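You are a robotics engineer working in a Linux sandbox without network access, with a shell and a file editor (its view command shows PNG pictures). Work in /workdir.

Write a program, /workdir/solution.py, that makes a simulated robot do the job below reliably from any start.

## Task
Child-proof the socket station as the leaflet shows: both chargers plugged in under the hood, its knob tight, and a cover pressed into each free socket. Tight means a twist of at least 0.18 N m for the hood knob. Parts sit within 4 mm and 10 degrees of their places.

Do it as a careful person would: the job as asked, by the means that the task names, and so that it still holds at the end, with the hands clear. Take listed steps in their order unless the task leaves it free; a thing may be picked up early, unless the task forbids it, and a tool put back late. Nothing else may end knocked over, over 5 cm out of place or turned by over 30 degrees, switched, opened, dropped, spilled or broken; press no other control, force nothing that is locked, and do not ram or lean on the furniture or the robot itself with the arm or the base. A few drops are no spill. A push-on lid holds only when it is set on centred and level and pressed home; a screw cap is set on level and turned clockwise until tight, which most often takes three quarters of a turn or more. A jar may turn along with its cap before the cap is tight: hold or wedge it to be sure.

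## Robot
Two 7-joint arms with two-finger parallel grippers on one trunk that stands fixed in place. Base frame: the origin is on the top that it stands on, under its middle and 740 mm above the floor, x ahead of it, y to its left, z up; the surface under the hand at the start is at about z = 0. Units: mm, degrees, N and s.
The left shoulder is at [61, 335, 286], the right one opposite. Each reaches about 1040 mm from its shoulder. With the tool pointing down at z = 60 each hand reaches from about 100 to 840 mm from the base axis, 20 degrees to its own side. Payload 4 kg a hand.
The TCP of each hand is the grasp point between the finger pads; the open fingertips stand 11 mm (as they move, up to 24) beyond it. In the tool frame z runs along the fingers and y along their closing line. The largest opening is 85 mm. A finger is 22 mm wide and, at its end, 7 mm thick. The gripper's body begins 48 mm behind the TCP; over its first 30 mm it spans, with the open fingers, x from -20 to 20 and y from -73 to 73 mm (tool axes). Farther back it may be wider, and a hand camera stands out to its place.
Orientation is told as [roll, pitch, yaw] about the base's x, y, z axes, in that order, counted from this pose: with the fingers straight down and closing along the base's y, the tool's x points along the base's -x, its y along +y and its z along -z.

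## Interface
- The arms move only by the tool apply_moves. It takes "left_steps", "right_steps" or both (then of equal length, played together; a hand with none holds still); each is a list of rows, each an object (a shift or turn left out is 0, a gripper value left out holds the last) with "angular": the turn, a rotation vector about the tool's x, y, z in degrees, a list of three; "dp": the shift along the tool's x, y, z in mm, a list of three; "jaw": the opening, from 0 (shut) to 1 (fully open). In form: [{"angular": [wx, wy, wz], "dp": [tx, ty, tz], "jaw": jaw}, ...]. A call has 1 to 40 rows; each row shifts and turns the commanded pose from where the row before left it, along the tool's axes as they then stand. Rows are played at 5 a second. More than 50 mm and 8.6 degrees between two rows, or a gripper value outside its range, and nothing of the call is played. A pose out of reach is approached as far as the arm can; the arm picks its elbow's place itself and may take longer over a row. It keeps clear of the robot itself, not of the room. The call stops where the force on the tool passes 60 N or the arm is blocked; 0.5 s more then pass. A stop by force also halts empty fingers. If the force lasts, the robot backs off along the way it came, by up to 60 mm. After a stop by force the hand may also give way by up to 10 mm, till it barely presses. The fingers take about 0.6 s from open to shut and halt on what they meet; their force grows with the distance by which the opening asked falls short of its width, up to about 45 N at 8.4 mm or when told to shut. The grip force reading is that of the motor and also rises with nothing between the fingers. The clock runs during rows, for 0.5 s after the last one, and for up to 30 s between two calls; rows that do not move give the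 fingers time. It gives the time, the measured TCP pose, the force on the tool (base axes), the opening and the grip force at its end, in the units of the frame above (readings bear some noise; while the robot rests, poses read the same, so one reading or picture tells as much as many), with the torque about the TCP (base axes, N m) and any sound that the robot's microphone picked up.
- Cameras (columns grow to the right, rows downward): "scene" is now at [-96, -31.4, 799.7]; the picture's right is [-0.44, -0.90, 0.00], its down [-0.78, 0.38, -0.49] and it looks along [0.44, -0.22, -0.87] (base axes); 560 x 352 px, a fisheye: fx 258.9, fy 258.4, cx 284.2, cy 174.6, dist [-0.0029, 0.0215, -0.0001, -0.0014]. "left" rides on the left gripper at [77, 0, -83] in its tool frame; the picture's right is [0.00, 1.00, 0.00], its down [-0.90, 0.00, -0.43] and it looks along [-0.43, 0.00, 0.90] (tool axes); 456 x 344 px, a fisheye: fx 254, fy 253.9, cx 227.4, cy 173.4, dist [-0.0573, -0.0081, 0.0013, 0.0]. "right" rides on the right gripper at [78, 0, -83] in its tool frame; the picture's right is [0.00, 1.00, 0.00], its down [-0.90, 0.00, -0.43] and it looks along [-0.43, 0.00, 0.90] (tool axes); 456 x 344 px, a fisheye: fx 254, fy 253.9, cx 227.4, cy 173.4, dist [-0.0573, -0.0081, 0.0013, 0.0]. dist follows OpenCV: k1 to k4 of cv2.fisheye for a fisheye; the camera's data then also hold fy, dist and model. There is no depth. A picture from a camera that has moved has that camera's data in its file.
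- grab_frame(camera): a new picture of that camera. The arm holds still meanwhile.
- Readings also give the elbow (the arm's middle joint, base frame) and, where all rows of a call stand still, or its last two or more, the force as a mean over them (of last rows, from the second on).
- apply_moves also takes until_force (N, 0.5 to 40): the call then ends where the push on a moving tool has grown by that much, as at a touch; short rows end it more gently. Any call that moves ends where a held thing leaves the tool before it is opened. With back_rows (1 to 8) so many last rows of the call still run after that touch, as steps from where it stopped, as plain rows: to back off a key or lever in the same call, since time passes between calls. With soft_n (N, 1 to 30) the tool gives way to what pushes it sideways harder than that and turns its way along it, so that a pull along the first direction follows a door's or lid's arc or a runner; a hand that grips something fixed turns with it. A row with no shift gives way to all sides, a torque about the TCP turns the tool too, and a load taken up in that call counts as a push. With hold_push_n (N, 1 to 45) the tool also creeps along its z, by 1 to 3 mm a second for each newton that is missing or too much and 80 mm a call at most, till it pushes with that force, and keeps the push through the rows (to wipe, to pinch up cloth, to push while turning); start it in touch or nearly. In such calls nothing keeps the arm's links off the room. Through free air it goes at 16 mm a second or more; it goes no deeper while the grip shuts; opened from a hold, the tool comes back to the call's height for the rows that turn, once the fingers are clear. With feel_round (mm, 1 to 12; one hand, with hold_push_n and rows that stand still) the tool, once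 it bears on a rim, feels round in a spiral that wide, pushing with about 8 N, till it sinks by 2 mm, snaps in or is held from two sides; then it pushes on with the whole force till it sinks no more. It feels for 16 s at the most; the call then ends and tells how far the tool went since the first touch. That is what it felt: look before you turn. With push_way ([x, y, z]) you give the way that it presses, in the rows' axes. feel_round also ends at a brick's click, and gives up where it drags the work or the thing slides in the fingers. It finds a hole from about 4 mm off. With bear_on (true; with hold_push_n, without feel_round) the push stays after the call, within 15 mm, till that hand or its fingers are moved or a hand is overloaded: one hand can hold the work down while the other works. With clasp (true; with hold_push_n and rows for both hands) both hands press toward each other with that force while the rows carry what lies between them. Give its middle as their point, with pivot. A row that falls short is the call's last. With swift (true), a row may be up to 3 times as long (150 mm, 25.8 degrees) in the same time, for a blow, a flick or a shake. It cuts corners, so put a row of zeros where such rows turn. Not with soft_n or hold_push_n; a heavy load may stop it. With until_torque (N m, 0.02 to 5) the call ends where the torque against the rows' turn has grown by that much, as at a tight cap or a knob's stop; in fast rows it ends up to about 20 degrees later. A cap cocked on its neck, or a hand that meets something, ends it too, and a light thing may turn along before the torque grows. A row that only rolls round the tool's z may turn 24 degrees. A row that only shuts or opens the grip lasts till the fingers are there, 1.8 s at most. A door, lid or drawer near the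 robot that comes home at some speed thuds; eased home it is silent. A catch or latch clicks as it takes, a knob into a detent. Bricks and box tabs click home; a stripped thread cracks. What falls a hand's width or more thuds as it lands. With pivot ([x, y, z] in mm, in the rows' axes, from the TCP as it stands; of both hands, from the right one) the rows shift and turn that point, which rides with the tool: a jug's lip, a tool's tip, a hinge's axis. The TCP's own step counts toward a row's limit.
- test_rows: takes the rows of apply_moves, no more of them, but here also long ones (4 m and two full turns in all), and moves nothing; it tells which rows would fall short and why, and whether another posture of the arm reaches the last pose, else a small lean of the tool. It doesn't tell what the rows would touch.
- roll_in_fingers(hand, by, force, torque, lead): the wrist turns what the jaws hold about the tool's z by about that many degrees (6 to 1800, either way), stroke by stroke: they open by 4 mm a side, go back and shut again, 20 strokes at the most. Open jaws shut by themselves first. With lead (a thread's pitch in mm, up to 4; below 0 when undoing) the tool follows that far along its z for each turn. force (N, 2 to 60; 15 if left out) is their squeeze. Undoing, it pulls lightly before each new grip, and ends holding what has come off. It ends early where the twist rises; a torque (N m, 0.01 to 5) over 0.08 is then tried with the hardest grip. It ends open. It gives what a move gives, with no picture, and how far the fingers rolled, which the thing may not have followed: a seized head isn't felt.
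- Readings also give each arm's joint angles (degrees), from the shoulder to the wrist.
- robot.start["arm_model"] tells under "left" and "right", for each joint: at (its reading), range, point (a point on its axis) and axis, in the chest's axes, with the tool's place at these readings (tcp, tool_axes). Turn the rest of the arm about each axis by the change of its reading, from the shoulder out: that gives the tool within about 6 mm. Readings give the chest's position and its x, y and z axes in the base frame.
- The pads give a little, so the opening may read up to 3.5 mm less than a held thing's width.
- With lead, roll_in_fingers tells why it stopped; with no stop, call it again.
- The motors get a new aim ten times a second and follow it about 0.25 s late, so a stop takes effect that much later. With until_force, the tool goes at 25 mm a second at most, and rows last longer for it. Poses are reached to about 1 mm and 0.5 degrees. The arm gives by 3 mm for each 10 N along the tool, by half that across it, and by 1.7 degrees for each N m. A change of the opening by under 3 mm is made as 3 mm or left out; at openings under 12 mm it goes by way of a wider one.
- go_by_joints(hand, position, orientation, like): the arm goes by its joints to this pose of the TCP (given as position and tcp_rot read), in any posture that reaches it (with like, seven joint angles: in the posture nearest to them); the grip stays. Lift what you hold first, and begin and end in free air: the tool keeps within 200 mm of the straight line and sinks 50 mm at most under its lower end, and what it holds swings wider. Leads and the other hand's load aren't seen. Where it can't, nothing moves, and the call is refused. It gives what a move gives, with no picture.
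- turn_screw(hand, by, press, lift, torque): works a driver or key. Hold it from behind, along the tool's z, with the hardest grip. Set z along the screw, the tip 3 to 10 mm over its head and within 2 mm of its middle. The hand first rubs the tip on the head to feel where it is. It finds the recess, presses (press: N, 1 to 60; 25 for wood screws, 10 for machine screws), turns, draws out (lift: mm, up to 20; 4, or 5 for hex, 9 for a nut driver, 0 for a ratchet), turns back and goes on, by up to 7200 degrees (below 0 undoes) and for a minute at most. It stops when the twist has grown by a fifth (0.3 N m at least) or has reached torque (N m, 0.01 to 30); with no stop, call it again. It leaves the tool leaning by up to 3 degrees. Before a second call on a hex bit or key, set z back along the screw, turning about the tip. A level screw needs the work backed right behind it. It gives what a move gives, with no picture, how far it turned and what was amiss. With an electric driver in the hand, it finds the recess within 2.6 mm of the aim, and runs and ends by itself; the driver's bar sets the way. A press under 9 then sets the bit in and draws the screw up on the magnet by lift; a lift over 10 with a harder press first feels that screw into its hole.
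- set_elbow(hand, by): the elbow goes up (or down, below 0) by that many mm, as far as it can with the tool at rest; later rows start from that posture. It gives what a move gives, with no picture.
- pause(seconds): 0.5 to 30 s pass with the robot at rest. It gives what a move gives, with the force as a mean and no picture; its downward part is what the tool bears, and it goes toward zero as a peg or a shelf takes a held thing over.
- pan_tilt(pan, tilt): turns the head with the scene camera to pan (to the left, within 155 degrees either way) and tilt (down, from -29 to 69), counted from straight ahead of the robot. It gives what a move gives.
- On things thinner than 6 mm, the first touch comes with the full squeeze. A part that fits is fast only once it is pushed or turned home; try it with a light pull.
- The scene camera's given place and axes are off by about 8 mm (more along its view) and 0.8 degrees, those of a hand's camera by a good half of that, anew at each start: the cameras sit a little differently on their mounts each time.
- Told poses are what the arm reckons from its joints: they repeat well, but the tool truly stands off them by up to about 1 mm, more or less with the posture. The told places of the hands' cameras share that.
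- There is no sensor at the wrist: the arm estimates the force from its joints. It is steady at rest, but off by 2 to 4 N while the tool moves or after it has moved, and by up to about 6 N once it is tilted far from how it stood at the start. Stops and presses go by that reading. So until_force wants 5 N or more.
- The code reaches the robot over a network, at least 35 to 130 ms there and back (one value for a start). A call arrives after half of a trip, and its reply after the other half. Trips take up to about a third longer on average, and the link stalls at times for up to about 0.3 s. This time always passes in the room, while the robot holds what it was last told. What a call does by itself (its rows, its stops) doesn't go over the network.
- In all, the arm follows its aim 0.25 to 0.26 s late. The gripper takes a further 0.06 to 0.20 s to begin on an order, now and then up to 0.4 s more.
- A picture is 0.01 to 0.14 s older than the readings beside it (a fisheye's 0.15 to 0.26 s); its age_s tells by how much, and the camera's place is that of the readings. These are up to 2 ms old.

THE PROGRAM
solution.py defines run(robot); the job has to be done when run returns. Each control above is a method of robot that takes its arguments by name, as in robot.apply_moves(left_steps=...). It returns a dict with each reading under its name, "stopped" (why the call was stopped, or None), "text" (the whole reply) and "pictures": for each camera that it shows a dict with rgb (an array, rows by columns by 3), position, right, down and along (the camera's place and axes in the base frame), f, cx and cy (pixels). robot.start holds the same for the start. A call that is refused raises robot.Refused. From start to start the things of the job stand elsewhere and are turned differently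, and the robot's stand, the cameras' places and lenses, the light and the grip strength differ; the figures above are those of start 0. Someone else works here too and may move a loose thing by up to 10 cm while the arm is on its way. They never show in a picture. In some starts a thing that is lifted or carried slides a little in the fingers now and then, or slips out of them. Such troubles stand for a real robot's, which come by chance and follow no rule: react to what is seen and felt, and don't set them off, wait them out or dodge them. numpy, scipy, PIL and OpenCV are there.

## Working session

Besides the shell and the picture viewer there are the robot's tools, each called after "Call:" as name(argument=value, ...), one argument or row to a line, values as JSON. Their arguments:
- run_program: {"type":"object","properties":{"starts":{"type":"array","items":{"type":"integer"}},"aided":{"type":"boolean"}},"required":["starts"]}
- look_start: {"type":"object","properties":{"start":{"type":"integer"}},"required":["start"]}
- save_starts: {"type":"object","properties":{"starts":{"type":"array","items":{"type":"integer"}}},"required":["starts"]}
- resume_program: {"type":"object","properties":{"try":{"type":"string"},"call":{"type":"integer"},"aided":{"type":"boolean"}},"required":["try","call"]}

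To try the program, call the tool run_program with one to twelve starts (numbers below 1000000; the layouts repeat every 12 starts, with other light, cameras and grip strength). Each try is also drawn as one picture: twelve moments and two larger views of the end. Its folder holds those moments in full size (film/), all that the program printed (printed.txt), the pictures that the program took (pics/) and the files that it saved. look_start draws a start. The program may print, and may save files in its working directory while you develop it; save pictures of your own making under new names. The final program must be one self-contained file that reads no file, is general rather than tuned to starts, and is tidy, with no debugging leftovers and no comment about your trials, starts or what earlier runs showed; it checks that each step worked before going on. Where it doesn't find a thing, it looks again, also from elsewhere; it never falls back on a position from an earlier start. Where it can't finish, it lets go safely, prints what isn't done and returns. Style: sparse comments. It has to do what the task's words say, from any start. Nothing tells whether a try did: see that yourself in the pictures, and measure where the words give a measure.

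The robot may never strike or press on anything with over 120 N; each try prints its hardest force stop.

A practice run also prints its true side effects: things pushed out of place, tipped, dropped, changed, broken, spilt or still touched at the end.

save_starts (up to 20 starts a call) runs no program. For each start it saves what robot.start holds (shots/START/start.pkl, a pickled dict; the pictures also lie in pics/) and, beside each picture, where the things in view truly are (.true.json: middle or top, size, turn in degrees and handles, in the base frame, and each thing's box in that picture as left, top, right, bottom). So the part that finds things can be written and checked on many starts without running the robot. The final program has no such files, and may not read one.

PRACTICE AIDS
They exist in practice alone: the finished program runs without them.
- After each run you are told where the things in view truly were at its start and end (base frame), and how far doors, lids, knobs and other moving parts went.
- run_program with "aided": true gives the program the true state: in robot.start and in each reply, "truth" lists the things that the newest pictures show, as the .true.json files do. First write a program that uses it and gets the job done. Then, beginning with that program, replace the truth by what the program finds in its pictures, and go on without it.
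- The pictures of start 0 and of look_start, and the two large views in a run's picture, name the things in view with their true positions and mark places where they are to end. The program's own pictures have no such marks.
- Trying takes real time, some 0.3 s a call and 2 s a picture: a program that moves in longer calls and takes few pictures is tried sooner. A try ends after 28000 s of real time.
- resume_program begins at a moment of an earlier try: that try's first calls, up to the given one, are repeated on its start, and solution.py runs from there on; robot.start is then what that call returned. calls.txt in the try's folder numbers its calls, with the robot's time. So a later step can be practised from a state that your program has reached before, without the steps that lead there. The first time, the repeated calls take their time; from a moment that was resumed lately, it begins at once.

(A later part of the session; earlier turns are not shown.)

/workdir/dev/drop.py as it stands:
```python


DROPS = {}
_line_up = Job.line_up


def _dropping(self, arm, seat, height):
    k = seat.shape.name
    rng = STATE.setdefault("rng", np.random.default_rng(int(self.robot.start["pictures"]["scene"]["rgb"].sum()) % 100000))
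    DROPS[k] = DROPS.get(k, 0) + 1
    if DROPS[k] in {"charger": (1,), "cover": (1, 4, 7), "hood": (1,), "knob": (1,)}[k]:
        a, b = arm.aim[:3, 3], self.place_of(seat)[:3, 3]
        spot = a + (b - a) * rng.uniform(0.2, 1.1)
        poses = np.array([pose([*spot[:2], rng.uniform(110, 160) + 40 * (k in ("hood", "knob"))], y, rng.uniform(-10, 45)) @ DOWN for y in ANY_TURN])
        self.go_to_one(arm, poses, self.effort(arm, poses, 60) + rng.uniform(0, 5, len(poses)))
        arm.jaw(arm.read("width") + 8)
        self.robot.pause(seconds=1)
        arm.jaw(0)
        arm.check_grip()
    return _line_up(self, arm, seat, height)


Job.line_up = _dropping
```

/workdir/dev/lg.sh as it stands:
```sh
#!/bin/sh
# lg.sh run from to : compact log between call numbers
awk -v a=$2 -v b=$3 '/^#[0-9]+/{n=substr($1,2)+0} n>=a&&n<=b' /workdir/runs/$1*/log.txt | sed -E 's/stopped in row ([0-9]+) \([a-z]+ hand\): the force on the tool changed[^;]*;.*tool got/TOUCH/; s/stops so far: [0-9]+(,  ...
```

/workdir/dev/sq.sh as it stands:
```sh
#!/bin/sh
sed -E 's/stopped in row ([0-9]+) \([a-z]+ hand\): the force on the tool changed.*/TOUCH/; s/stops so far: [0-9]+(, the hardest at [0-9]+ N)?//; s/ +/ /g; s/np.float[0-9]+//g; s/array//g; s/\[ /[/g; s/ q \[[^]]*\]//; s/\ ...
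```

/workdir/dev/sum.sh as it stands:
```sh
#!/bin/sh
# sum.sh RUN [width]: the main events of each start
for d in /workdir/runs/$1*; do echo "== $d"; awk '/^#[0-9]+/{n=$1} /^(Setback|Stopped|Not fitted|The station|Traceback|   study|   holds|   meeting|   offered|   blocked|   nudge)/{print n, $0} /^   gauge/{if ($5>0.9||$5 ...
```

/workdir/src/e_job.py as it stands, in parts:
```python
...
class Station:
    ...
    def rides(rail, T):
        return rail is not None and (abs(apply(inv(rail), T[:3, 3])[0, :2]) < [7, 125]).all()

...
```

```bash
cd /workdir && grep -n "hardest\|passed\|stopped in" runs/026_start0/log.txt | grep -v "force on the tool changed" | cut -c1-330 | head -5; dev/sum.sh 026 150
```

```text
161:#138 260s push r [ 238.  120.   73.   -0.    0. -180.] err [ 2.5  3.5 23. ] [0.6 0.  0.1] F [-0. -1.  1.] w 0.0 q [  0.  96. -67.] heard: snap stopped in row 2 (right hand): the force on the tool passed its limit at 75 N (the readings are from after the stop); the commanded pose is now the measured one
== /workdir/runs/026_start0
#118 gauge miss -0.6 slid 9.6 tipped 1.0
#407 The station is child-proofed.
== /workdir/runs/026_start12
#67 Setback: the charger is not where it was.
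#101 study charger pic 25 [340.96 224.32 42.43] [342.67 222.38 22.15 0.97 0.28 96.52] 0.83 
#440 The station is child-proofed.
== /workdir/runs/026_start13
#122 gauge miss -0.8 slid 15.4 tipped 3.1
#199 Setback: the cover slipped out of the fingers.
#234 study cover pic 42 [277.14 92.43 39.02] [277.5 95.31 45.77 46.23 3.8 -14.67] 0.78 
#283 probes 6
#425 Setback: the cover slipped out of the fingers.
#455 study cover pic 70 [114.11 -38.47 4.65] [114.13 -37.86 12.17 179.75 -0.08 59.79] 0.92 
#455 holds [(13.614785037446326), (16.066228254620732)]
#472 meeting [-0.09 0.02 26.02 0 -6 -15 ] 11.640173436312104 5.217270711338399 [419.91 -0.15 239.74 -88.37 -0.56 173.64]
#477 offered pic 73 [-0.14 -0.01 0.48 -0.19 0.05 -0 ] 0.78 
#482 offered pic 75 [0.18 0.61 -0.8 -0.25 -0.35 -0 ] 0.81 
#495 gauge miss -2.0 slid 1.0 tipped 0.7
#510 probes 3
#597 The station is child-proofed.
== /workdir/runs/026_start15
#313 probes 3
#414 The station is child-proofed.
== /workdir/runs/026_start17
#180 Setback: the cover slipped out of the fingers.
#278 probes 3
#297 gauge miss 1.1 slid 2.4 tipped 0.0
#458 The station is child-proofed.
== /workdir/runs/026_start3
#156 gauge miss 0.9 slid 2.3 tipped 0.0
#192 probes 10
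#439 The station is child-proofed.
== /workdir/runs/026_start5
#200 gauge miss 1.1 slid 4.7 tipped 0.0
#229 probes 7
#260 gauge miss 1.2 slid 2.2 tipped 0.0
#291 probes 9
#473 The station is child-proofed.
```

View /workdir/runs/026_start13/film.png

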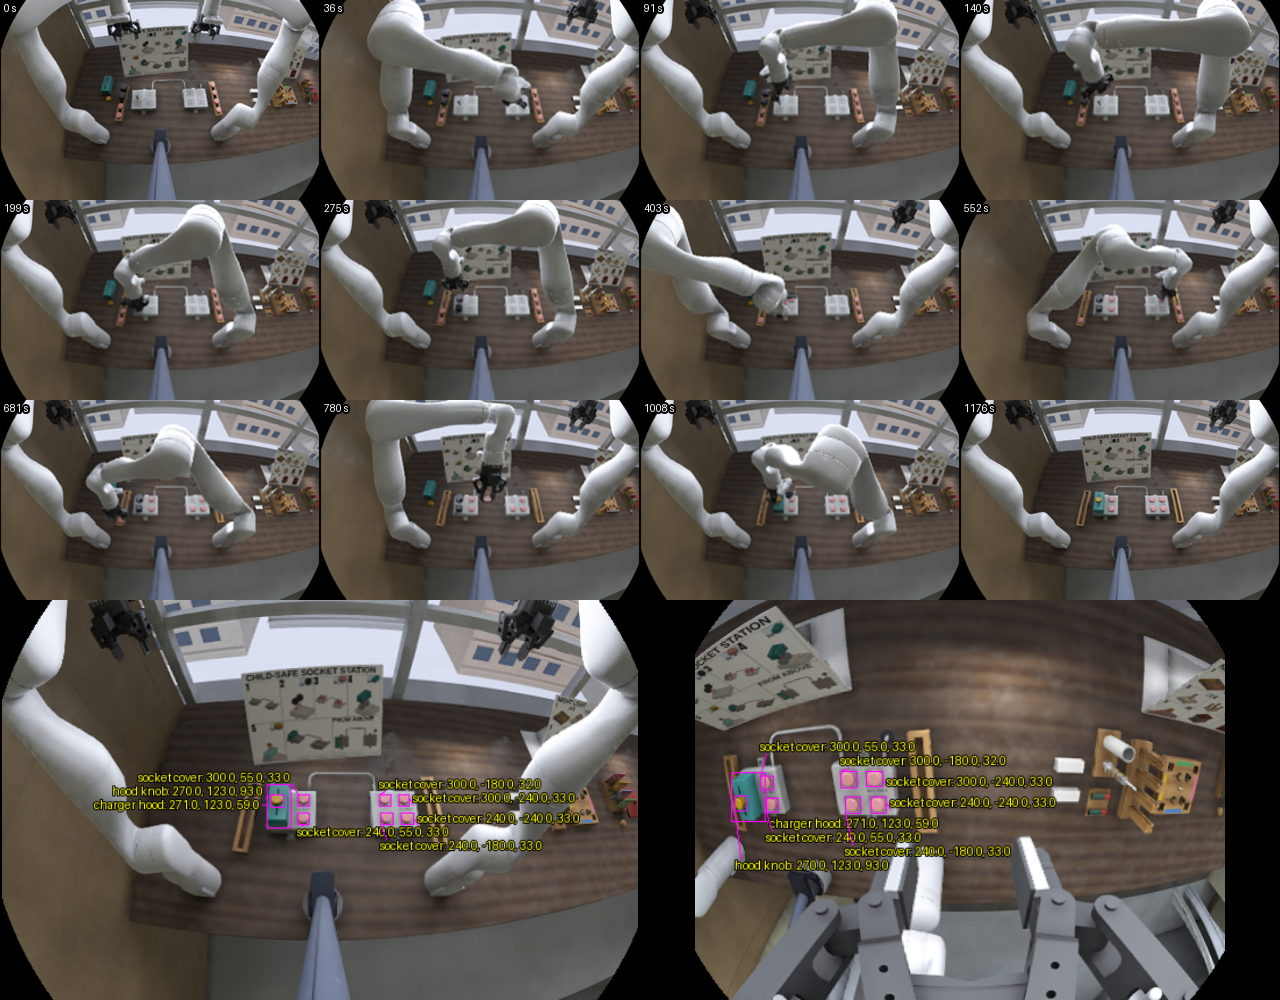

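```bash
cd /workdir && dev/lg.sh 026_start12 50 102 190 | grep -v "push\|swing\|jaw" | head -60; dev/lg.sh 026_start0 126 142 220
```

```text
#59 look l pic 15
 stand cover [165.58 -309.98 22. 0. 0. 103.31] 0.98 
 rail ((0.71), ([235.87, -356.11]), (-123.7))
 stand cover [212.51 -340.89 22. 0. 0. 104.88] 0.96 
 stand cover [259.29 -371.76 22. 0. 0. 105.21] 0.98 
 stand cover [305.93 -402.14 22. 0. 0. 121.98] 0.77 
#63 look l pic 16
 stand cover [176.51 200.38 22. 0. 0. 164.54] 0.98 
 rail ((0.46), ([258.87, 211.97]), (-81.5))
 stand cover [232.03 207.7 22. 0. 0. 61.34] 1.0 
 stand charger [287.85 214.85 22. 0. 0. 97.22] 0.95 
 stand charger [343.5 222.3 22. 0. 0. 97.29] 0.94 
 stand hood [372.94 318.64 0. 0. 0. 163.65] 0.99 
 stand knob [77.58 179.79 0. 0. 0. 14.5 ] 0.93 
 loose [('cover', 's', [166.0, -310.0]), ('cover', 's', [213.0, -341.0]), ('cover', 's', [259.0, -372.0]), ('cover', 's', [306.0, -402.0]), ('cover', 's', [177.0, 200.0]), ('cover', 's', [23
 plan charger [343.5 222.3] [300.11 122.94] [1.45 2.35]
 grip [-1.37 0. 37.03 0. -6. 0. ] 1.4497011804748414
#67 look l pic 17
 stand cover [176.16 201.11 22. 0. 0. 145.46] 0.92 
 rail ((0.45), ([260.29, 205.76]), (-83.5))
 stand cover [231.88 208.25 22. 0. 0. 154.75] 0.95 
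 stand charger [287.74 215.39 22. 0. 0. 96.87] 0.89 
 stand charger [343.18 222.59 22. 0. 0. 95.86] 0.92 
 rail ((0.45), ([260.26, 205.8 ]), (96.4))
 stand hood [372.11 319.23 0. 0. 0. 164.17] 0.88 
 stand knob [76.07 179.91 0. 0. 0. 170.25] 0.92 
Setback: the charger is not where it was.
#79 look l pic 19
 stand cover [165.54 -309.96 22. 0. 0. 103.4 ] 1.0 
 rail ((0.71), ([235.88, -356.05]), (-123.6))
 stand cover [212.56 -340.76 22. 0. 0. 104.94] 0.98 
 stand cover [259.45 -371.77 22. 0. 0. 104.36] 1.0 
 stand cover [305.74 -402.2 22. 0. 0. 107.58] 0.87 
#83 look l pic 20
 stand cover [176.26 200.48 22. 0. 0. 164.29] 0.88 
 rail ((0.45), ([258.48, 211.9 ]), (-81.7))
 stand cover [231.83 207.68 22. 0. 0. 61.18] 1.0 
 stand charger [287.57 214.87 22. 0. 0. 97.45] 0.93 
 stand charger [343.18 222.32 22. 0. 0. 97.66] 0.98 
 stand hood [372.6 318.74 0. 0. 0. 163.58] 0.92 
 stand knob [77.47 179.45 0. 0. 0. 26.52] 0.93 
#86 look l pic 21
 stand cover [176.85 200.24 22. 0. 0. 16.68] 0.93 
 rail ((0.52), ([259.93, 209.57]), (96.7))
 stand cover [232.06 207.51 22. 0. 0. 149.9 ] 0.89 
 stand charger [287.8 214.93 22. 0. 0. 97.01] 0.86 
 stand charger [343.12 222.23 22. 0. 0. 97.51] 0.88 
 stand hood [372.13 318.33 0. 0. 0. 163.95] 0.95 
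#90 look l pic 22
#94 look l pic 23
#97 look l pic 24
#101 look l pic 25
 study charger pic 25 [340.96 224.32 42.43] [342.67 222.38 22.15 0.97 0.28 96.52] 0.83 
 loose [('cover', 's', [166.0, -310.0]), ('cover', 's', [213.0, -341.0]), ('cover', 's', [259.0, -372.0]), ('cover', 's', [306.0, -402.0]), ('knob', 's', [77.0, 179.0]), ('cover', 's', [177.
 plan charger [342.67 222.38] [300.11 122.94] [1.26 2.09]
 grip [0. 0. 36.01 0. 0. 0. ] 1.2617350490665793
#127 look r pic 26
 sits charger [0.02 0.1 5.97 0. 0. 0.65] 0.89 
#128 247s jaw r [240. 122. 142. 0. 1. -180.] err [-0.3 -0.3 -0.4] [0.1 -0. -0. ] F [1. 0. -1.] w 0.0 q [1. 93. -69.]
#129 248s swing r [240. 123. 136. 0. 0. -180.] err [-0.5 -0.6 -0.5] [0. 0. -0.1] F [-1. 1. 0.] w 0.0 q [0. 93. -68.]
#130 249s push r [240. 123. 116. 0. 0. -180.] err [0.1 -0.1 -0.4] [0. 0.1 -0.1] F [-0. 0. 2.] w 0.0 q [0. 94. -68.]
#131 252s push r [240. 123. 94. 0. 0. -180.] err [0.2 1.7 8.1] [0.3 0.1 -0.1] F [1. 1. -0.] w 0.0 q [0. 95. -68.] TOUCH
#132 253s push r [240. 125. 93. -0. 0. -180.] err [0. 1.1 8.6] [0.2 0. 0.1] F [-2. -2. 16.] w 0.0 q [0. 95. -68.]
#133 254s push r [240. 124. 88. -0. 0. -180.] err [0.4 1.5 13.1] [0.3 0. 0.1] F [-2. -3. 22.] w 0.0 q [0. 95. -68.]
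#134 256s push r [240. 124. 84. -0. 0. -180.] err [0.6 2.3 16.8] [0.5 0.1 0.1] F [-2. -4. 30.] w 0.0 q [0. 95. -68.]
#135 257s push r [239. 123. 82. -0. 0. -180.] err [1. 3.1 19.6] [0.6 0.1 0.1] F [-3. -5. 35.] w 0.0 q [0. 95. -68.]
#136 258s push r [239. 122. 79. -0. 0. -180.] err [1.5 4. 22.3] [0.8 0.2 0.1] F [-2. -5. 38.] w 0.0 q [0. 96. -68.]
#137 259s push r [239. 121. 75. -0. 0. -180.] err [1.8 4.9 25.9] [1. 0.2 0.1] F [-3. -5. 45.] w 0.0 q [0. 96. -68.]
#138 260s push r [238. 120. 73. -0. 0. -180.] err [2.5 3.5 23. ] [0.6 0. 0.1] F [-0. -1. 1.] w 0.0 q [0. 96. -67.] heard: snap stopped in row 2 (right hand): the force on the tool passed its limit at 75 N (the readings a
#139 261s push r [240. 123. 96. -1. 0. -180.] err [-0.2 0. 0. ] [0.1 -0. -0. ] F [0. -1. 1.] w 0.0 q [0. 96. -67.]
 press top 6.1 True 0.1
#140 263s push r [240. 123. 156. 0. 0. -180.] err [-0.5 -0.2 0.2] [0.3 0.2 -0. ] F [-2. 0. -0.] w 0.0 q [0. 92. -68.]
 plan cover [177.1 200.7] [300.16 55.22] [17.55 8.68]
#141 268s jaw r [240. 123. 156. 0. 0. -180.] err [-0.6 -0.2 -0.2] [0.2 0.2 -0. ] F [-2. 0. -0.] w 45.6 q [0. 92. -68.]
 grip [-0. -0.09 26.02 0. -6. 90. ] 8.680400541483955
#142 270s swing r [177. 201. 118. 0. -6. -172.] err [-0.3 0.6 -0.4] [-0.1 0.1 -0.2] F [0. 0. 0.] w 45.6 q [-0. 78. -63.]
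```

```bash
cd /workdir && sed -i 's/\[0, :2\]) < \[7, 125\]).all()/[0, :2]) < [12, 125]).all()/' src/e_job.py && grep -n "12, 125" src/e_job.py && cat src/*.py dev/drop.py > solution.py
```

```text
318:        return rail is not None and (abs(apply(inv(rail), T[:3, 3])[0, :2]) < [12, 125]).all()
```

Call:
run_program(
  starts=[20,25,28,30],
  aided=true,
)

```text
start 20: the program ran to its end; ended at 2473 s after 1325 calls; force stops 0; side effects: none; picture: runs/027_start20/film.png
truly, at the start (base frame, mm): charger hood middle [346.0, 322.0, 25.0], turned -98.0 degrees; wall charger middle [329.0, 241.0, 34.0], turned -89.0 degrees; wall charger middle [273.0, 239.0, 34.0], turned -89.0 degrees; socket cover middle [217.0, 238.0, 21.0], turned -89.0 degrees; socket cover middle [161.0, 236.0, 21.0], turned -89.0 degrees; socket cover middle [323.0, -339.0, 21.0], turned -98.0 degrees; socket cover middle [268.0, -331.0, 21.0], turned -98.0 degrees; socket cover middle [212.0, -324.0, 21.0], turned -98.0 degrees; socket cover middle [157.0, -316.0, 21.0], turned -98.0 degrees; hood knob middle [212.0, 340.0, 9.0], turned 164.0 degrees; socket leaflet middle [565.0, -39.0, 133.0], turned -95.0 degrees; plug rail middle [240.0, -327.0, 11.0], turned -98.0 degrees; plug rail middle [245.0, 238.0, 11.0], turned -89.0 degrees
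truly, at the end (base frame, mm): charger hood middle [271.0, 123.0, 59.0], turned -90.0 degrees; wall charger middle [300.0, 123.0, 46.0], turned 0.0 degrees; wall charger middle [240.0, 123.0, 46.0], turned -180.0 degrees; socket cover middle [300.0, 55.0, 33.0], turned 1.0 degrees; socket cover middle [240.0, 55.0, 33.0], turned 0.0 degrees; socket cover middle [300.0, -180.0, 33.0], turned 180.0 degrees; socket cover middle [240.0, -180.0, 33.0], turned 179.0 degrees; socket cover middle [300.0, -240.0, 33.0], turned 0.0 degrees; socket cover middle [240.0, -240.0, 33.0], turned -179.0 degrees; hood knob middle [270.0, 123.0, 93.0], turned 8.0 degrees
Setback: the charger slipped out of the fingers.
Setback: the charger slipped out of the fingers.
Setback: the cover slipped out of the fingers.
Setback: the cover slipped out of the fingers.
Setback: the cover slipped out of the fingers.
Setback: the right hand cannot get to where it is needed.
Setback: the cover slipped out of the fingers.
Setback: the right hand cannot get to where it is needed.
Setback: the cover slipped out of the fingers.
Setback: the hood slipped out of the fingers.
Setback: the knob slipped out of the fingers.
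The station is child-proofed.

start 25: the program ran to its end; ended at 328 s after 144 calls; force stops 0; side effects: none; picture: runs/027_start25/film.png
truly, at the start (base frame, mm): charger hood middle [379.0, 328.0, 25.0], turned -95.0 degrees; wall charger middle [342.0, 212.0, 34.0], turned -96.0 degrees; wall charger middle [287.0, 218.0, 34.0], turned -96.0 degrees; socket cover middle [231.0, 223.0, 21.0], turned -96.0 degrees; socket cover middle [175.0, 229.0, 21.0], turned -96.0 degrees; socket cover middle [358.0, -336.0, 21.0], turned -88.0 degrees; socket cover middle [302.0, -338.0, 21.0], turned -88.0 degrees; socket cover middle [246.0, -340.0, 21.0], turned -88.0 degrees; socket cover middle [191.0, -342.0, 21.0], turned -88.0 degrees; hood knob middle [289.0, 311.0, 9.0], turned 172.0 degrees; socket leaflet middle [561.0, 24.0, 133.0], turned -85.0 degrees; plug rail middle [259.0, 221.0, 11.0], turned -96.0 degrees; plug rail middle [274.0, -339.0, 11.0], turned -88.0 degrees
truly, at the end (base frame, mm): charger hood middle [379.0, 328.0, 25.0], turned -95.0 degrees; wall charger middle [435.0, 119.0, 18.0], turned -80.0 degrees; wall charger middle [285.0, 218.0, 34.0], turned -98.0 degrees; socket cover middle [231.0, 224.0, 21.0], turned -96.0 degrees; socket cover middle [175.0, 229.0, 21.0], turned -96.0 degrees; socket cover middle [358.0, -336.0, 21.0], turned -88.0 degrees; socket cover middle [302.0, -338.0, 21.0], turned -88.0 degrees; socket cover middle [246.0, -340.0, 21.0], turned -88.0 degrees; socket cover middle [191.0, -342.0, 21.0], turned -88.0 degrees; hood knob middle [289.0, 311.0, 9.0], turned 172.0 degrees
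Setback: the charger slipped out of the fingers.
Stopped: the rows must be a list of 1 to 40 entries.
Not fitted: charger, cover, charger, cover, cover, cover, cover, cover, hood, knob.

start 28: the program ran to its end; ended at 1758 s after 929 calls; force stops 1, the hardest at 60 N; side effects: none; picture: runs/027_start28/film.png
truly, at the start (base frame, mm): charger hood middle [396.0, 321.0, 25.0], turned -115.0 degrees; wall charger middle [378.0, 231.0, 34.0], turned -91.0 degrees; wall charger middle [322.0, 232.0, 34.0], turned -91.0 degrees; socket cover middle [266.0, 232.0, 21.0], turned -91.0 degrees; socket cover middle [210.0, 233.0, 21.0], turned -91.0 degrees; socket cover middle [376.0, -378.0, 21.0], turned -98.0 degrees; socket cover middle [320.0, -371.0, 21.0], turned -98.0 degrees; socket cover middle [265.0, -363.0, 21.0], turned -98.0 degrees; socket cover middle [209.0, -355.0, 21.0], turned -98.0 degrees; hood knob middle [109.0, 217.0, 9.0], turned -152.0 degrees; socket leaflet middle [566.0, -88.0, 133.0], turned -100.0 degrees; plug rail middle [294.0, 232.0, 11.0], turned -91.0 degrees; plug rail middle [293.0, -367.0, 11.0], turned -98.0 degrees
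truly, at the end (base frame, mm): charger hood middle [271.0, 124.0, 59.0], turned 90.0 degrees; wall charger middle [240.0, 123.0, 46.0], turned 180.0 degrees; wall charger middle [300.0, 123.0, 46.0], turned -180.0 degrees; socket cover middle [240.0, -180.0, 33.0], turned 180.0 degrees; socket cover middle [300.0, -180.0, 32.0], turned 0.0 degrees; socket cover middle [300.0, -240.0, 33.0], turned 180.0 degrees; socket cover middle [240.0, 55.0, 33.0], turned -180.0 degrees; socket cover middle [240.0, -240.0, 33.0], turned 0.0 degrees; socket cover middle [300.0, 55.0, 33.0], turned -179.0 degrees; hood knob middle [270.0, 123.0, 93.0], turned -62.0 degrees
Setback: the charger slipped out of the fingers.
Setback: the right hand did not get where it was sent.
Setback: the cover slipped out of the fingers.
Setback: the cover slipped out of the fingers.
Setback: the cover slipped out of the fingers.
Setback: the hood slipped out of the fingers.
Setback: the knob slipped out of the fingers.
The station is child-proofed.

start 30: the program ran to its end; ended at 2956 s after 1584 calls; force stops 0; side effects: none; picture: runs/027_start30/film.png
truly, at the start (base frame, mm): charger hood middle [310.0, 345.0, 25.0], turned -65.0 degrees; wall charger middle [342.0, 231.0, 34.0], turned -84.0 degrees; wall charger middle [286.0, 225.0, 34.0], turned -84.0 degrees; socket cover middle [231.0, 218.0, 21.0], turned -84.0 degrees; socket cover middle [175.0, 212.0, 21.0], turned -84.0 degrees; socket cover middle [355.0, -343.0, 21.0], turned -60.0 degrees; socket cover middle [307.0, -371.0, 21.0], turned -60.0 degrees; socket cover middle [258.0, -399.0, 21.0], turned -60.0 degrees; socket cover middle [210.0, -427.0, 21.0], turned -60.0 degrees; hood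 knob middle [165.0, 319.0, 9.0], turned 171.0 degrees; socket leaflet middle [555.0, -14.0, 133.0], turned -81.0 degrees; plug rail middle [282.0, -385.0, 11.0], turned -60.0 degrees; plug rail middle [258.0, 222.0, 11.0], turned -84.0 degrees
truly, at the end (base frame, mm): charger hood middle [270.0, 124.0, 59.0], turned 90.0 degrees; socket cover middle [300.0, -180.0, 33.0], turned 0.0 degrees; socket cover middle [240.0, 55.0, 33.0], turned 0.0 degrees; socket cover middle [300.0, 55.0, 33.0], turned 179.0 degrees; socket cover middle [240.0, -240.0, 33.0], turned 1.0 degrees; socket cover middle [300.0, -240.0, 33.0], turned 0.0 degrees; socket cover middle [240.0, -180.0, 33.0], turned -2.0 degrees; hood knob middle [374.0, 584.0, 14.0], turned -28.0 degrees
Setback: the charger slipped out of the fingers.
Setback: the charger has to be laid down another way.
Setback: the cover slipped out of the fingers.
Setback: the cover slipped out of the fingers.
Setback: the cover slipped out of the fingers.
Setback: the left hand cannot get to where it is needed.
Setback: the hood slipped out of the fingers.
Setback: the knob slipped out of the fingers.
Setback: no loose knob is in sight.
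Setback: no loose knob is in sight.
Setback: no loose knob is in sight.
Setback: no loose knob is in sight.
Setback: no loose knob is in sight.
Setback: no loose knob is in sight.
Setback: no loose knob is in sight.
Setback: no loose knob is in sight.
Setback: no loose knob is in sight.
Setback: no loose knob is in sight.
Setback: no loose knob is in sight.
Setback: no loose knob is in sight.
Stopped: no loose knob is in sight.
Not fitted: knob.
```

```bash
cd /workdir && dev/sum.sh 027 170 | grep -v "no loose knob" | cut -c1-175; dev/lg.sh 027_start25 130 144 200 | tail -22
```

```text
== /workdir/runs/027_start20
#80 Setback: the charger slipped out of the fingers.
#119 study charger pic 27 [433.17 168.98 22.19] [434.68 151.01 16.19 88.47 -0.1 165.38] 0.77 | mine-true [0.6 0.1 -0.5] yaw 166.0 tilt 90
#119 holds [(17.33119768118502), (17.33123860042967)]
#130 Setback: the charger slipped out of the fingers.
#169 study charger pic 36 [439.81 169.49 22.19] [434.43 151.37 16.28 -88.67 -0.77 -18.58] 0.78 | mine-true [1.1 0.3 -0.5] yaw 162.0 tilt 90
#169 holds [(17.410045656205714), (17.410086575450364)]
#183 meeting [0 0 36.01 0 0 0 ] 16.45731907591995 12.619024420644658 [380.12 -0.26 189.18 -29.92 -32.45 161.04]
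#188 offered pic 39 [-0.02 -1.16 0.32 -1.32 0.09 -0.68] 0.62 | mine-true [0.9 0 0.4] yaw -18.0 tilt 44
#193 offered pic 41 [0.36 0.24 -0.09 0.12 -0.09 -0.98] 0.68 | mine-true [0.5 0 0.3] yaw -18.0 tilt 44
#204 gauge miss 0.3 slid 1.1 tipped 0.8
#279 Setback: the cover slipped out of the fingers.
#321 study cover pic 60 [215.07 -37.66 5.1 ] [215.7 -38.12 12.88 -179.4 0.35 -96.7 ] 0.92 | mine-true [-0.3 -0.1 0.4] yaw -98.0 tilt 180
#321 holds [(11.146276515077053), (11.971120323851935)]
#340 meeting [-0.08 0.05 26.02 0 6 150 ] 11.19222210223088 5.154150123440301 [420.17 0.2 240.46 -88.03 -0.58 173.31]
#345 offered pic 63 [-0 -0.23 0.13 -0.53 0.32 -0 ] 0.79 | mine-true [1.2 0.5 0.6] yaw 173.0 tilt 89
#350 offered pic 65 [0.06 -0.14 -0.43 -0.32 -0.11 0 ] 0.75 | mine-true [1.3 0.7 0.8] yaw 173.0 tilt 89
#434 Setback: the cover slipped out of the fingers.
#478 study cover pic 83 [377.54 -330.35 6.32] [376.87 -329.15 12.74 179.91 -0.43 159.59] 0.91 | mine-true [0.9 -0.2 0.2] yaw -21.0 tilt 180
#478 holds [(22.02987284889419), (12.726070075343491)]
#493 meeting [0 0 25 0 0 -120] 11.193083744713292 4.961756249999996 [420.44 -0.27 239.93 -91.12 47.01 1.27]
#498 offered pic 86 [1.08 -1.42 -1.62 0.48 1.28 0.01] 0.69 | mine-true [0.2 2.7 1.4] yaw -178.0 tilt 91
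#503 offered pic 88 [-0.03 -0.27 0.38 0.17 0.51 0 ] 0.58 | mine-true [-0.2 2.3 1.4] yaw -178.0 tilt 91
#518 gauge miss -6.7 slid 2.7 tipped 2.1
#590 Setback: the cover slipped out of the fingers.
#625 study cover pic 105 [115.67 -236.21 6.01] [115.82 -235.39 12.07 179.67 0.24 -102.23] 0.88 | mine-true [0.8 -0.4 -0.4] yaw 79.0 tilt 180
#625 holds [(20.621616121203704), (inf)]
#640 meeting [0.02 -0.09 26.02 0 -6 105 ] 14.48362470396355 9.372865790891309 [380.19 0.26 189.68 -86.74 38.62 -174.49]
#645 offered pic 108 [-0.56 -0.19 0.74 -0.78 -0.1 0 ] 0.7 | mine-true [1.2 1 1.1] yaw 5.0 tilt 87
#650 offered pic 110 [-0.42 -0.45 -0.51 -0.81 0.05 0 ] 0.69 | mine-true [1.2 1.1 1.4] yaw 5.0 tilt 87
#673 Setback: the right hand cannot get to where it is needed.
#707 study cover pic 119 [239.55 -178.53 39.29] [240.6 -180.01 40.46 0.5 0.61 112.02] 0.92 | mine-true [0.6 -0 -0 ] yaw -1.0 tilt 1
#780 gauge miss 2.0 slid 2.8 tipped 1.0
#847 gauge miss 1.6 slid 2.4 tipped 0.1
#879 Setback: the cover slipped out of the fingers.
#916 study cover pic 130 [236 -237.33 40.72] [235.94 -236.63 46.23 -179.7 0.45 74.07] 0.9 | mine-true [0.9 0.4 -0.3] yaw 74.0 tilt 180
#916 holds [(14.015431369725139), (17.435906459199217)]
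#930 meeting [-0.23 -0.23 26.78 0 -12 45 ] 12.722304558746874 6.89743389927861 [420.44 0.22 240.62 -97.48 -3.28 174.19]
#935 offered pic 133 [-0.03 -0.58 0.46 -0.79 0.2 -0.01] 0.77 | mine-true [0.5 -0 0.2] yaw 174.0 tilt 98
#940 offered pic 135 [-0.42 -0.15 -0.16 -0.79 0.82 -0.01] 0.74 | mine-true [0.6 0.1 0.4] yaw 174.0 tilt 98
#954 gauge miss -1.3 slid 1.5 tipped 1.5
#962 probes 48
#963 Setback: the right hand cannot get to where it is needed.
#997 study cover pic 144 [239.4 -179.36 40.04] [240.21 -180.13 41.98 0.89 -0.41 -89.24] 0.92 | mine-true [0.2 -0.1 -0.5] yaw -179.0 tilt 1
#1012 gauge miss -0.1 slid 3.7 tipped 0.8
#1053 Setback: the cover slipped out of the fingers.
#1088 study cover pic 153 [228.73 -175.94 39.35] [231.93 -177.67 45.85 45.53 4.89 -107.64] 0.89 | mine-true [1 0.1 -0.2] yaw -102.0 tilt 46
#1125 probes 17
#1190 Setback: the hood slipped out of the fingers.
#1215 study hood pic 170 [295.57 172.02 27.15] [306.04 157.21 37.25 -1.31 -40.77 -89.5 ] 0.91 | mine-true [1.5 0.5 0.2] yaw 0.0 tilt 41
#1258 Setback: the knob slipped out of the fingers.
#1291 study knob pic 182 [229.68 332.02 8.65] [230.43 332.25 0.59 0.28 1.37 112.1 ] 0.87 | mine-true [-0.6 0.5 0.6] yaw 120.0 tilt 0
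#1325 The station is child-proofed.
== /workdir/runs/027_start25
#86 Setback: the charger slipped out of the fingers.
#133 study charger pic 27 [437.1 117.35 22.06] [438.09 101.27 18.42 -155.59 -89.18 74.58] 0.65 | mine-true [0.3 1.6 0.3] yaw -82.0 tilt 90
#133 holds [(inf), (inf)]
#139 nudge [445.15 82.59 39.97 0 0 15 ] [404.06 235.94 39.97] 41.1328842836564
#140 blocked the rows must be a list of 1 to 40 entries apply_moves
#140 Stopped: the rows must be a list of 1 to 40 entries.
#144 Not fitted: charger, cover, charger, cover, cover, cover, cover, cover, hood, knob.
== /workdir/runs/027_start28
#83 Setback: the charger slipped out of the fingers.
#119 Setback: the right hand did not get where it was sent.
#159 study charger pic 34 [292.12 124.87 55.45] [296.04 128.25 48.55 -0.37 0.28 -179.62] 0.92 | mine-true [1 -0.8 -0.9] yaw -179.0 tilt 0
#215 gauge miss -0.3 slid 3.6 tipped 0.1
#256 Setback: the cover slipped out of the fingers.
#289 study cover pic 54 [284.36 34.56 40.27] [284.14 34.32 45.93 179.6 -0.18 41.3 ] 0.88 | mine-true [0.1 -0.7 -0.6] yaw 40.0 tilt 180
#289 holds [(12.16203040570618), (12.105306796914942)]
#310 meeting [-0.09 0.02 26.02 0 6 165 ] 11.21828735559731 5.1526578596716295 [420.06 -0.15 239.58 95.85 58.93 -174.09]
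#315 offered pic 57 [-0.48 0.23 0.35 1.32 -0.23 -0 ] 0.86 | mine-true [-0 0.7 0.5] yaw -174.0 tilt 93
#320 offered pic 59 [0.01 0.48 -0.2 1.48 -0.36 -0 ] 0.8 | mine-true [-0.4 0.7 0.5] yaw -174.0 tilt 93
#412 Setback: the cover slipped out of the fingers.
#449 study cover pic 77 [146.72 -300.45 6.93] [146.11 -298.93 11.97 179.7 -0.9 -166.85] 0.89 | mine-true [0.1 0.1 -0.5] yaw 12.0 tilt 180
#449 holds [(16.961846763449145), (inf)]
#463 meeting [-0 -0.09 26.02 0 6 -90 ] 10.285846591295535 5.163942372876142 [379.96 -0.06 190.01 -86.63 38.88 -174.33]
#468 offered pic 80 [0.98 0.03 2.14 -0.21 -0.01 -0 ] 0.89 | mine-true [0.3 -0.8 -0.5] yaw 7.0 tilt 87
#473 offered pic 82 [0.28 0.18 0.22 -0.01 1.15 0 ] 0.76 | mine-true [0.3 -1 -0.6] yaw 7.0 tilt 87
#488 gauge miss -2.2 slid 1.5 tipped 1.6
#562 probes 7
#581 Setback: the cover slipped out of the fingers.
#617 study cover pic 99 [271.53 -304.99 4.8 ] [268.66 -300.8 11.47 45.9 -3.54 29.49] 0.88 | mine-true [0.2 0.2 -0.6] yaw -154.0 tilt 46
#653 probes 3
#747 Setback: the hood slipped out of the fingers.
#776 study hood pic 122 [539.66 227.68 27.73] [538.63 229.82 49.22 -179.88 -0.34 85.53] 0.81 
#776 holds [(1.0018763463443272), (4.035227773116237)]
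#792 meeting [0 0 50.2 0 0 0 ] 6.289219686560066 0.0 [419.86 0.22 240 -88.1 -0.49 173.46]
#797 offered pic 125 [-0.44 -0.63 1.75 -0.44 0.1 0.52] 0.72 | mine-true [-0.6 -2.5 0.3] yaw 93.0 tilt 88
#802 offered pic 127 [0.15 -0.35 0.18 -0.68 -0.44 0.5 ] 0.66 | mine-true [-0.7 -2.3 0.2] yaw 92.0 tilt 88
#839 Setback: the knob slipped out of the fingers.
#873 study knob pic 138 [124.07 228.79 8.5 ] [124.01 228.28 18.21 179.8 -1.53 -6.14] 0.87 | mine-true [0.2 -0.8 0.2] yaw 52.0 tilt 180
#873 holds [(22.34488557059406), (7.17861623663571)]
#891 meeting [0 0 27.88 0 0 105 ] 8.861016107380737 2.4204551948473703 [419.63 0.26 240.01 89.89 -4.94 -174.61]
#896 offered pic 141 [-0.47 0.43 -2.07 0.92 -1.03 -0 ] 0.78 | mine-true [-0.3 0.2 0.3] yaw -176.0 tilt 90
#901 offered pic 143 [0.37 0.17 -1.61 -0.03 1.22 -0 ] 0.66 | mine-true [-0.7 -0.5 0.5] yaw -176.0 tilt 90
#929 The station is child-proofed.
== /workdir/runs/027_start30
#89 Setback: the charger slipped out of the fingers.
#134 study charger pic 28 [355.47 186.73 20.96] [359.63 183.87 38.09 -178.15 1.91 75.33] 0.53 | mine-true [-0.8 0.6 -0.4] yaw -107.0 tilt 180
#134 holds [(104.7438358674213), (104.7047117802173)]
#144 Setback: the charger has to be laid down another way.
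#183 study charger pic 37 [319.15 -59.31 20.34] [320.45 -59.29 38.37 179.82 0.67 106.56] 0.75 
#183 holds [(4.582433831658255), (4.582551599947416)]
#204 meeting [1.37 0 37.03 0 6 0 ] 7.134214062370028 0.6708409589349826 [420.49 0.07 239.93 117 -71.8 -26.91]
#209 offered pic 40 [0.1 -2.02 1.53 -2.3 -0.42 -0.13] 0.76 | mine-true [-0.2 -0.8 -0 ] yaw -25.0 tilt 98
#214 offered pic 42 [0.07 0.63 -0.25 1.34 -0.34 -0.46] 0.75 | mine-true [-0.7 -0.5 0.1] yaw -25.0 tilt 98
#229 gauge miss 0.4 slid 1.4 tipped 0.6
#302 Setback: the cover slipped out of the fingers.
#340 study cover pic 61 [511.64 -459.9 6.45] [511.82 -459.68 12.04 179.65 -0.29 -126.38] 0.79 | mine-true [-0.2 1.3 -0.5] yaw 55.0 tilt 180
#340 holds [(inf), (12.980110900052303)]
#356 meeting [0 0 25 0 0 150] 11.322301516634635 4.961756250000004 [419.67 -0.15 239.71 88 -8.74 178.42]
#361 offered pic 64 [0.41 0.07 0.95 -0.95 0.76 -0.01] 0.74 | mine-true [-1.5 1.1 0.9] yaw -2.0 tilt 88
#366 offered pic 66 [0.14 -0.49 -0.67 -0.17 -0.18 0 ] 0.75 | mine-true [-1.6 0.9 0.6] yaw -2.0 tilt 88
#381 gauge miss -3.4 slid 1.4 tipped 2.0
#470 Setback: the cover slipped out of the fingers.
#508 study cover pic 84 [245.58 126.36 40.47] [255.32 132.11 89.5 164.18 78.11 125.68] 0.85 | mine-true [-0.8 0 0.8] yaw 131.0 tilt 101
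#573 probes 11
#643 Setback: the cover slipped out of the fingers.
#678 study cover pic 103 [368.7 -218.66 5.44] [368.15 -218.8 11.87 -179.78 -0.36 126.9 ] 0.87 | mine-true [-1.8 0.2 -0.6] yaw -55.0 tilt 180
#678 holds [(13.166717096958996), (13.17792740905992)]
#690 blocked it found no way there; nothing moved {'hand': 'left', 'position': [394.1790648266283, -103.17915711401473, 340.0], 'orientation': [-48.3651901061093, -28.647
#690 blocked it found no way there; nothing moved {'hand': 'left', 'position': [393.6359166364736, -103.20170147543553, 340.0], 'orientation': [-50.36559425048176, -31.00
#690 blocked it found no way there; nothing moved {'hand': 'left', 'position': [394.1790648266283, -103.17915711401473, 340.0], 'orientation': [-48.3651901061093, -28.647
#690 blocked it found no way there; nothing moved {'hand': 'left', 'position': [393.6359166364736, -103.20170147543553, 340.0], 'orientation': [-50.36559425048176, -31.00
#690 blocked it found no way there; nothing moved {'hand': 'left', 'position': [418.1319401187754, 12.385962561098673, 340.0], 'orientation': [-91.89195184089564, 8.75921
#690 blocked it found no way there; nothing moved {'hand': 'left', 'position': [374.1790648266283, -103.17915711401473, 340.0], 'orientation': [-49.808587333096824, -29.1
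#690 Setback: the left hand cannot get to where it is needed.
#740 study cover pic 112 [200.58 -59.52 4.86] [200.25 -60.07 12.53 179.79 -0.79 117.88] 0.82 | mine-true [-1.7 0.9 0 ] yaw 118.0 tilt 180
#740 holds [(12.793087839217705), (13.632269664309424)]
#757 meeting [0.08 0.05 26.02 0 -6 -150 ] 12.120690530510712 5.810006279201382 [419.71 -0.36 239.58 92.98 -26.88 -0.58]
#762 offered pic 115 [0.34 -0.11 -0.07 0.4 -0.27 -0 ] 0.77 | mine-true [-0.9 0.2 -0.1] yaw -1.0 tilt 93
#767 offered pic 117 [0.36 -0.1 0.24 0.39 -0.56 -0 ] 0.81 | mine-true [-0.7 -0.1 -0.1] yaw -1.0 tilt 93
#851 Setback: the hood slipped out of the fingers.
#880 study hood pic 133 [265.37 299.83 29.65] [263.56 323.37 27.03 -90.43 0.05 179.86] 0.92 | mine-true [-1.5 -0.6 -0.2] yaw -91.0 tilt 90
#880 holds [(4.983246334870664), (5.283110735276303)]
#899 meeting [0 0 50.2 0 0 0 ] 4.216808296585503 0.09435780417605422 [379.79 -0.64 189.81 -46.8 0.59 -153.92]
#904 offered pic 136 [-1.01 -1.11 -0.3 -1.42 0.31 -0.12] 0.89 | mine-true [-1.8 -0.9 0.3] yaw 117.0 tilt 48
#909 offered pic 138 [-0.95 -1.22 -0.4 -1.36 0.3 0.58] 0.86 | mine-true [-1.8 -0.9 -0.7] yaw 117.0 tilt 48
#943 Setback: the knob slipped out of the fingers.
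#1584 Not fitted: knob.
#130 284s swing r [419. 109. 102. 18. -20. -63.] err [-0. -0.3 0. ] [-0.2 -0.1 0.1] F [1. -3. 1.] w 85.1 q [-0. 86. 32.]
#131 287s swing r [432. 109. 106. 0. -5. -120.] err [-0.2 0.5 0.2] [-0.1 0.1 0. ] F [0. 0. -0.] w 85.1 q [-0. 67. 9.]
#133 look r pic 27
 study charger pic 27 [437.1 117.35 22.06] [438.09 101.27 18.42 -155.59 -89.18 74.58] 0.65 | mine-true [0.3 1.6 0.3] yaw -82.0 tilt 90
 loose [('cover', 's', [360.0, -336.0]), ('cover', 's', [304.0, -338.0]), ('cover', 's', [248.0, -340.0]), ('cover', 's', [192.0, -342.0]), ('cover', 's', [175.0, 231.0]), ('cover', 's', [231.0, 225.0
 plan charger [438.09 101.27] [299.93 124.07] [1001. 1000.]
 holds [(inf), (inf)]
#134 294s swing r [361. 40. 203. 0. -2. -120.] err [-0.4 -0.1 0.3] [-0.2 0. -0. ] F [-0. 0. 1.] w 85.1 q [-2. 87. 8.]
#135 295s swing r [290. -30. 300. 0. 0. -120.] err [-0.6 0. 0.4] [0. 0. -0.1] F [1. 0. 0.] w 85.1 q [-1. 96. 8.]
#136 299s swing r [430. -420. 500. 0. 0. 180.] err [-0.6 -0.1 0.3] [0.2 0.1 -0. ] F [1. -0. 0.] w 85.1 q [2. 57. 14.]
#137 303s swing l [290. 30. 300. 0. 0. 120.] err [-0.2 -0.6 0. ] [0.1 -0.1 0.2] F [0. 1. -0.] w 85.1 q [-3. 96. 7.]
#138 305s jaw l [290. 30. 300. 0. 0. 120.] err [0.1 -0.2 -0.4] [0.1 -0.1 0.1] F [1. 1. 0.] w 0.0 q [-3. 96. 7.]
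#139 312s swing l [445. 83. 100. 0. 0. 15.] err [-0.2 -0.1 -0.1] [-0.1 0.2 -0.1] F [1. 1. 1.] w 0.0 q [-1. 101. 132.]
 nudge [445.15 82.59 39.97 0. 0. 15. ] [404.06 235.94 39.97] 41.1328842836564
#140 315s push l [445. 83. 40. 0. 0. 15.] err [0.4 -0.4 0.5] [-0.1 0.2 -0.1] F [-1. 0. 1.] w 0.0 q [-0. 103. 132.]
 blocked the rows must be a list of 1 to 40 entries apply_moves
Stopped: the rows must be a list of 1 to 40 entries.
#142 317s push l [446. 82. 90. 0. 0. 15.] err [-1. 0.3 -0.2] [0.1 -0.2 -0. ] F [1. 1. -0.] w 0.0 q [-1. 102. 132.]
#143 324s swing l [290. 30. 300. 0. 0. 120.] err [-0.5 -0.2 0. ] [-0. 0.3 0.2] F [0. 1. 1.] w 0.0 q [3. 96. 8.]
#144 328s swing l [430. 420. 500. 0. 0. 180.] err [-0.1 0.1 0. ] [0. 0.2 -0.1] F [0. 0. 2.] w 0.0 q [3. 58. 14.]
Not fitted: charger, cover, charger, cover, cover, cover, cover, cover, hood, knob.
```

```bash
cd /workdir && dev/lg.sh 027_start20 119 130 200 | cut -c1-190 | tail -18; echo ------; dev/lg.sh 027_start20 655 676 200 | cut -c1-190; echo -----; dev/lg.sh 027_start28 104 120 230
```

```text
#119 look l pic 27
 study charger pic 27 [433.17 168.98 22.19] [434.68 151.01 16.19 88.47 -0.1 165.38] 0.77 | mine-true [0.6 0.1 -0.5] yaw 166.0 tilt 90
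 loose [('cover', 's', [158.0, -317.0]), ('cover', 's', [213.0, -325.0]), ('cover', 's', [269.0, -332.0]), ('cover', 's', [324.0, -339.0]), ('cover', 's', [163.0, 236.0]), ('knob', 's', [214
 plan charger [434.68 151.01] [299.72 123.58] [1000. 1001.]
 holds [(17.33119768118502), (17.33123860042967)]
#120 268s jaw l [416. 198. 99. 0. -35. -60.] err [0.1 -0.6 -0.3] [0.1 -0.2 -0.2] F [-1. -2. 1.] w 43.3 q [2. 139. -24.]
 grip [-0. 19. 19.51 0. 88.47 90. ] 17.33119768118502
#121 272s swing l [428. 184. 103. -5. -25. -86.] err [-0.8 -0.2 -0.5] [-0. -0.1 -0. ] F [-4. 0. -0.] w 43.3 q [1. 117. -62.]
#122 274s swing l [440. 169. 106. -0. 0. -105.] err [-0.4 0.2 0.2] [-0.1 0.2 -0.2] F [-3. -1. -2.] w 43.3 q [2. 110. -97.]
#124 look l pic 28
 stand charger [435.41 150.82 16.19 88.47 -0.1 167.36] 0.73 | mine-true [0.9 0. -0.5] yaw 166.0 tilt 90
#126 277s push l [440. 169. 81. -0. 0. -103.] err [-0.7 0.1 -0.3] [-0.1 0.2 0.1] F [-2. -2. -1.] w 43.3 q [2. 111. -98.]
#127 279s push l [440. 169. 36. -0. 0. -103.] err [-0.2 0.1 -0.3] [-0.1 0.2 0.1] F [-3. -1. -1.] w 43.3 q [2. 113. -98.]
#128 281s jaw l [440. 169. 36. -0. 0. -103.] err [-0. -0.1 0.1] [-0.1 0.1 0.1] F [-4. -0. -1.] w 36.3 q [2. 113. -98.]
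#129 282s push l [440. 169. 60. -0. 0. -103.] err [0.4 -0.2 0.5] [-0.1 0.1 0.1] F [-1. -2. -1.] w 36.3 q [3. 112. -98.]
#130 284s push l [440. 169. 100. -0. 0. -103.] err [-0.1 -0.1 0.5] [-0. 0. 0.1] F [-2. -2. -2.] w 10.1 q [3. 110. -98.] stopped in row 3 (left hand): the held thing left the tool; the comman
Setback: the charger slipped out of the fingers.
------
#655 1225s swing l [430. 420. 500. 0. 0. 180.] err [-0.3 0.1 0.2] [-0.1 0.1 0.2] F [-1. -0. 1.] w 51.2 q [1. 57. 14.]
#656 1228s swing r [346. -65. 184. 75. -23. 39.] err [0.3 -0.3 -0.1] [0.2 0.2 -0.1] F [1. -2. 0.] w 32.3 q [-0. 106. -86.]
#657 1231s swing r [311. -103. 176. 22. -48. 124.] err [0. -0. 0.3] [-0.1 0. -0.2] F [-1. 0. -2.] w 32.3 q [-1. 98. -44.]
#658 1234s swing r [275. -141. 168. -11. -23. -150.] err [-0.2 0.3 -0. ] [-0.1 0.1 -0. ] F [1. -1. -1.] w 32.3 q [-2. 110. 3.]
#659 1237s swing r [240. -179. 160. 0. -6. -75.] err [0.2 -0.2 0.2] [0.2 0. 0.2] F [0. -1. -1.] w 32.3 q [-4. 133. 53.]
#660 1238s push r [240. -179. 116. 0. -6. -75.] err [-0.7 -0.3 -0.1] [0.2 -0.1 0.2] F [1. -1. -0.] w 32.3 q [-1. 137. 51.]
#662 look r pic 111
 in hand [-0.05 -1.66 0.66 0.98 0.26 0. ] | mine-true [0.4 1.7 0.4] yaw -1.0 tilt 1 face [0.55 -0.1 -0. ] 2
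#663 1241s push r [234. -177. 85. 0. -5. -75.] err [-0.2 -0.1 -0. ] [-0.1 -0.1 0.3] F [1. -1. -1.] w 32.3 q [-0. 141. 48.]
#664 1243s push r [234. -177. 66. 0. -5. -75.] err [-0.1 -0.3 9.8] [-0.1 -0.1 0.2] F [0. -1. 0.] w 32.3 q [0. 141. 48.] TOUCH
 gauge miss 0.8 slid 0.1 tipped 1.0
#665 1244s push r [234. -177. 80. 0. -5. -75.] err [-0.2 0.2 0.3] [0. -0. 0.1] F [1. -1. -0.] w 32.3 q [-0. 141. 48.]
#666 1245s push r [240. -179. 79. 0. -6. -75.] err [-0.3 0.5 0.4] [0.1 0.1 -0.2] F [1. -1. -1.] w 32.3 q [0. 140. 48.]
#667 1247s push r [240. -179. 65. 0. -6. -75.] err [-0.2 -0.2 6.2] [0.1 0.1 -0.2] F [1. -1. 0.] w 32.3 q [1. 141. 48.] TOUCH
#668 1248s push r [240. -180. 65. -0. -6. -74.] err [-0.1 0. 2.6] [0. 0. 0.] F [-0. -1. 7.] w 32.3 q [1. 141. 48.]
 probe [0. 0. 0.] 4.8 8.3
#669 1250s jaw r [240. -180. 65. -0. -6. -74.] err [-0.1 0. 2.5] [0. 0.1 -0. ] F [0. -1. -1.] w 44.7 q [1. 141. 48.]
#670 1252s push r [240. -180. 125. -0. -6. -74.] err [0.4 0.3 0.4] [0. 0.1 -0. ] F [-0. -1. -1.] w 44.7 q [-3. 136. 52.]
#672 look r pic 112
 sits cover [0.37 0.3 6.39 0. 0. -0. ] 0.94 | mine-true [0.3 0.6 -0.1] yaw -1.0 tilt 1
#673 1254s jaw r [240. -180. 125. -0. -6. -74.] err [0.3 0.2 -0. ] [0. 0.1 -0. ] F [0. -1. -1.] w 0.0 q [-3. 136. 52.]
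Setback: the right hand cannot get to where it is needed.
#674 1256s push r [240. -180. 150. -0. -6. -74.] err [-0.2 0.3 0.1] [0. 0. 0.] F [0. -1. -3.] w 0.0 q [-3. 134. 53.]
#675 1258s swing r [290. -30. 300. 0. 0. -120.] err [0. -0.1 0.3] [0.2 0.1 -0. ] F [1. -2. -2.] w 0.0 q [-2. 96. 8.]
#676 1262s swing r [430. -420. 500. 0. 0. 180.] err [-0.1 -0.3 0.7] [-0.1 0.1 0.2] F [-0. 0. -1.] w 0.0 q [2. 57. 14.]
-----
#104 214s jaw r [283. 128. 200. 0. 12. 180.] err [0.3 0.2 -0.2] [0.1 -0.1 0.1] F [2. -1. -1.] w 85.2 q [-1. 89. -78.]
#105 216s swing r [290. 112. 167. -5. -18. 150.] err [0.4 -0. -0. ] [-0.2 0.1 -0.1] F [1. 0. -1.] w 85.2 q [-0. 94. -68.]
#106 219s swing r [297. 96. 133. 0. -35. 105.] err [0.5 -0.1 0.1] [-0.1 -0.2 -0.1] F [2. -1. 0.] w 85.2 q [-1. 117. -60.]
#108 look r pic 24
#109 222s swing r [309. 116. 133. -9. -39. 160.] err [0. 0.1 0.6] [-0.1 0. -0.1] F [0. 0. 0.] w 85.2 q [-2. 87. -40.]
#110 225s swing r [321. 137. 133. 0. -35. -165.] err [-0.1 0.3 0.5] [-0.1 0.2 -0.1] F [-0. -0. -0.] w 85.2 q [-1. 46. -34.]
#112 look r pic 25
#113 229s swing r [296. 147. 133. 0. -28. -113.] err [-0.2 -0.2 -0.6] [0. -0.2 -0.2] F [0. 2. -1.] w 85.2 q [-1. 41. 2.]
#114 231s swing r [272. 157. 133. 0. -35. -60.] err [-0.4 0.1 0.6] [-0.1 0. -0. ] F [0. 1. -0.] w 85.2 q [-2. 53. 37.]
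#116 look r pic 26
#117 233s push r [272. 157. 260. 0. -35. -60.] err [-0. 0.4 -76.7] [-0.1 0.1 0. ] F [0. 1. -3.] w 85.2 q [-2. 49. 39.] right hand out of reach, approached as far as the arm can: row 2 (row 2: the arm would meet the other arm; shor
#118 234s push r [272. 157. 260. 0. -35. -60.] err [-0. 0.5 -76.7] [-0.1 0. -0. ] F [0. 1. -3.] w 85.2 q [-2. 49. 39.] right hand out of reach, approached as far as the arm can: row 1 (row 1: the arm would meet the other arm; shor
#119 235s push r [272. 157. 260. 0. -35. -60.] err [-0.1 0.4 -76.8] [0. 0. 0.] F [0. 1. -3.] w 85.2 q [-2. 49. 39.] right hand out of reach, approached as far as the arm can: row 1 (row 1: the arm would meet the other arm; short b
Setback: the right hand did not get where it was sent.
#120 236s push r [272. 158. 183. 0. -35. -60.] err [0.1 0. 0.1] [-0.1 0. -0. ] F [0. 1. -3.] w 85.2 q [-2. 49. 39.]
```

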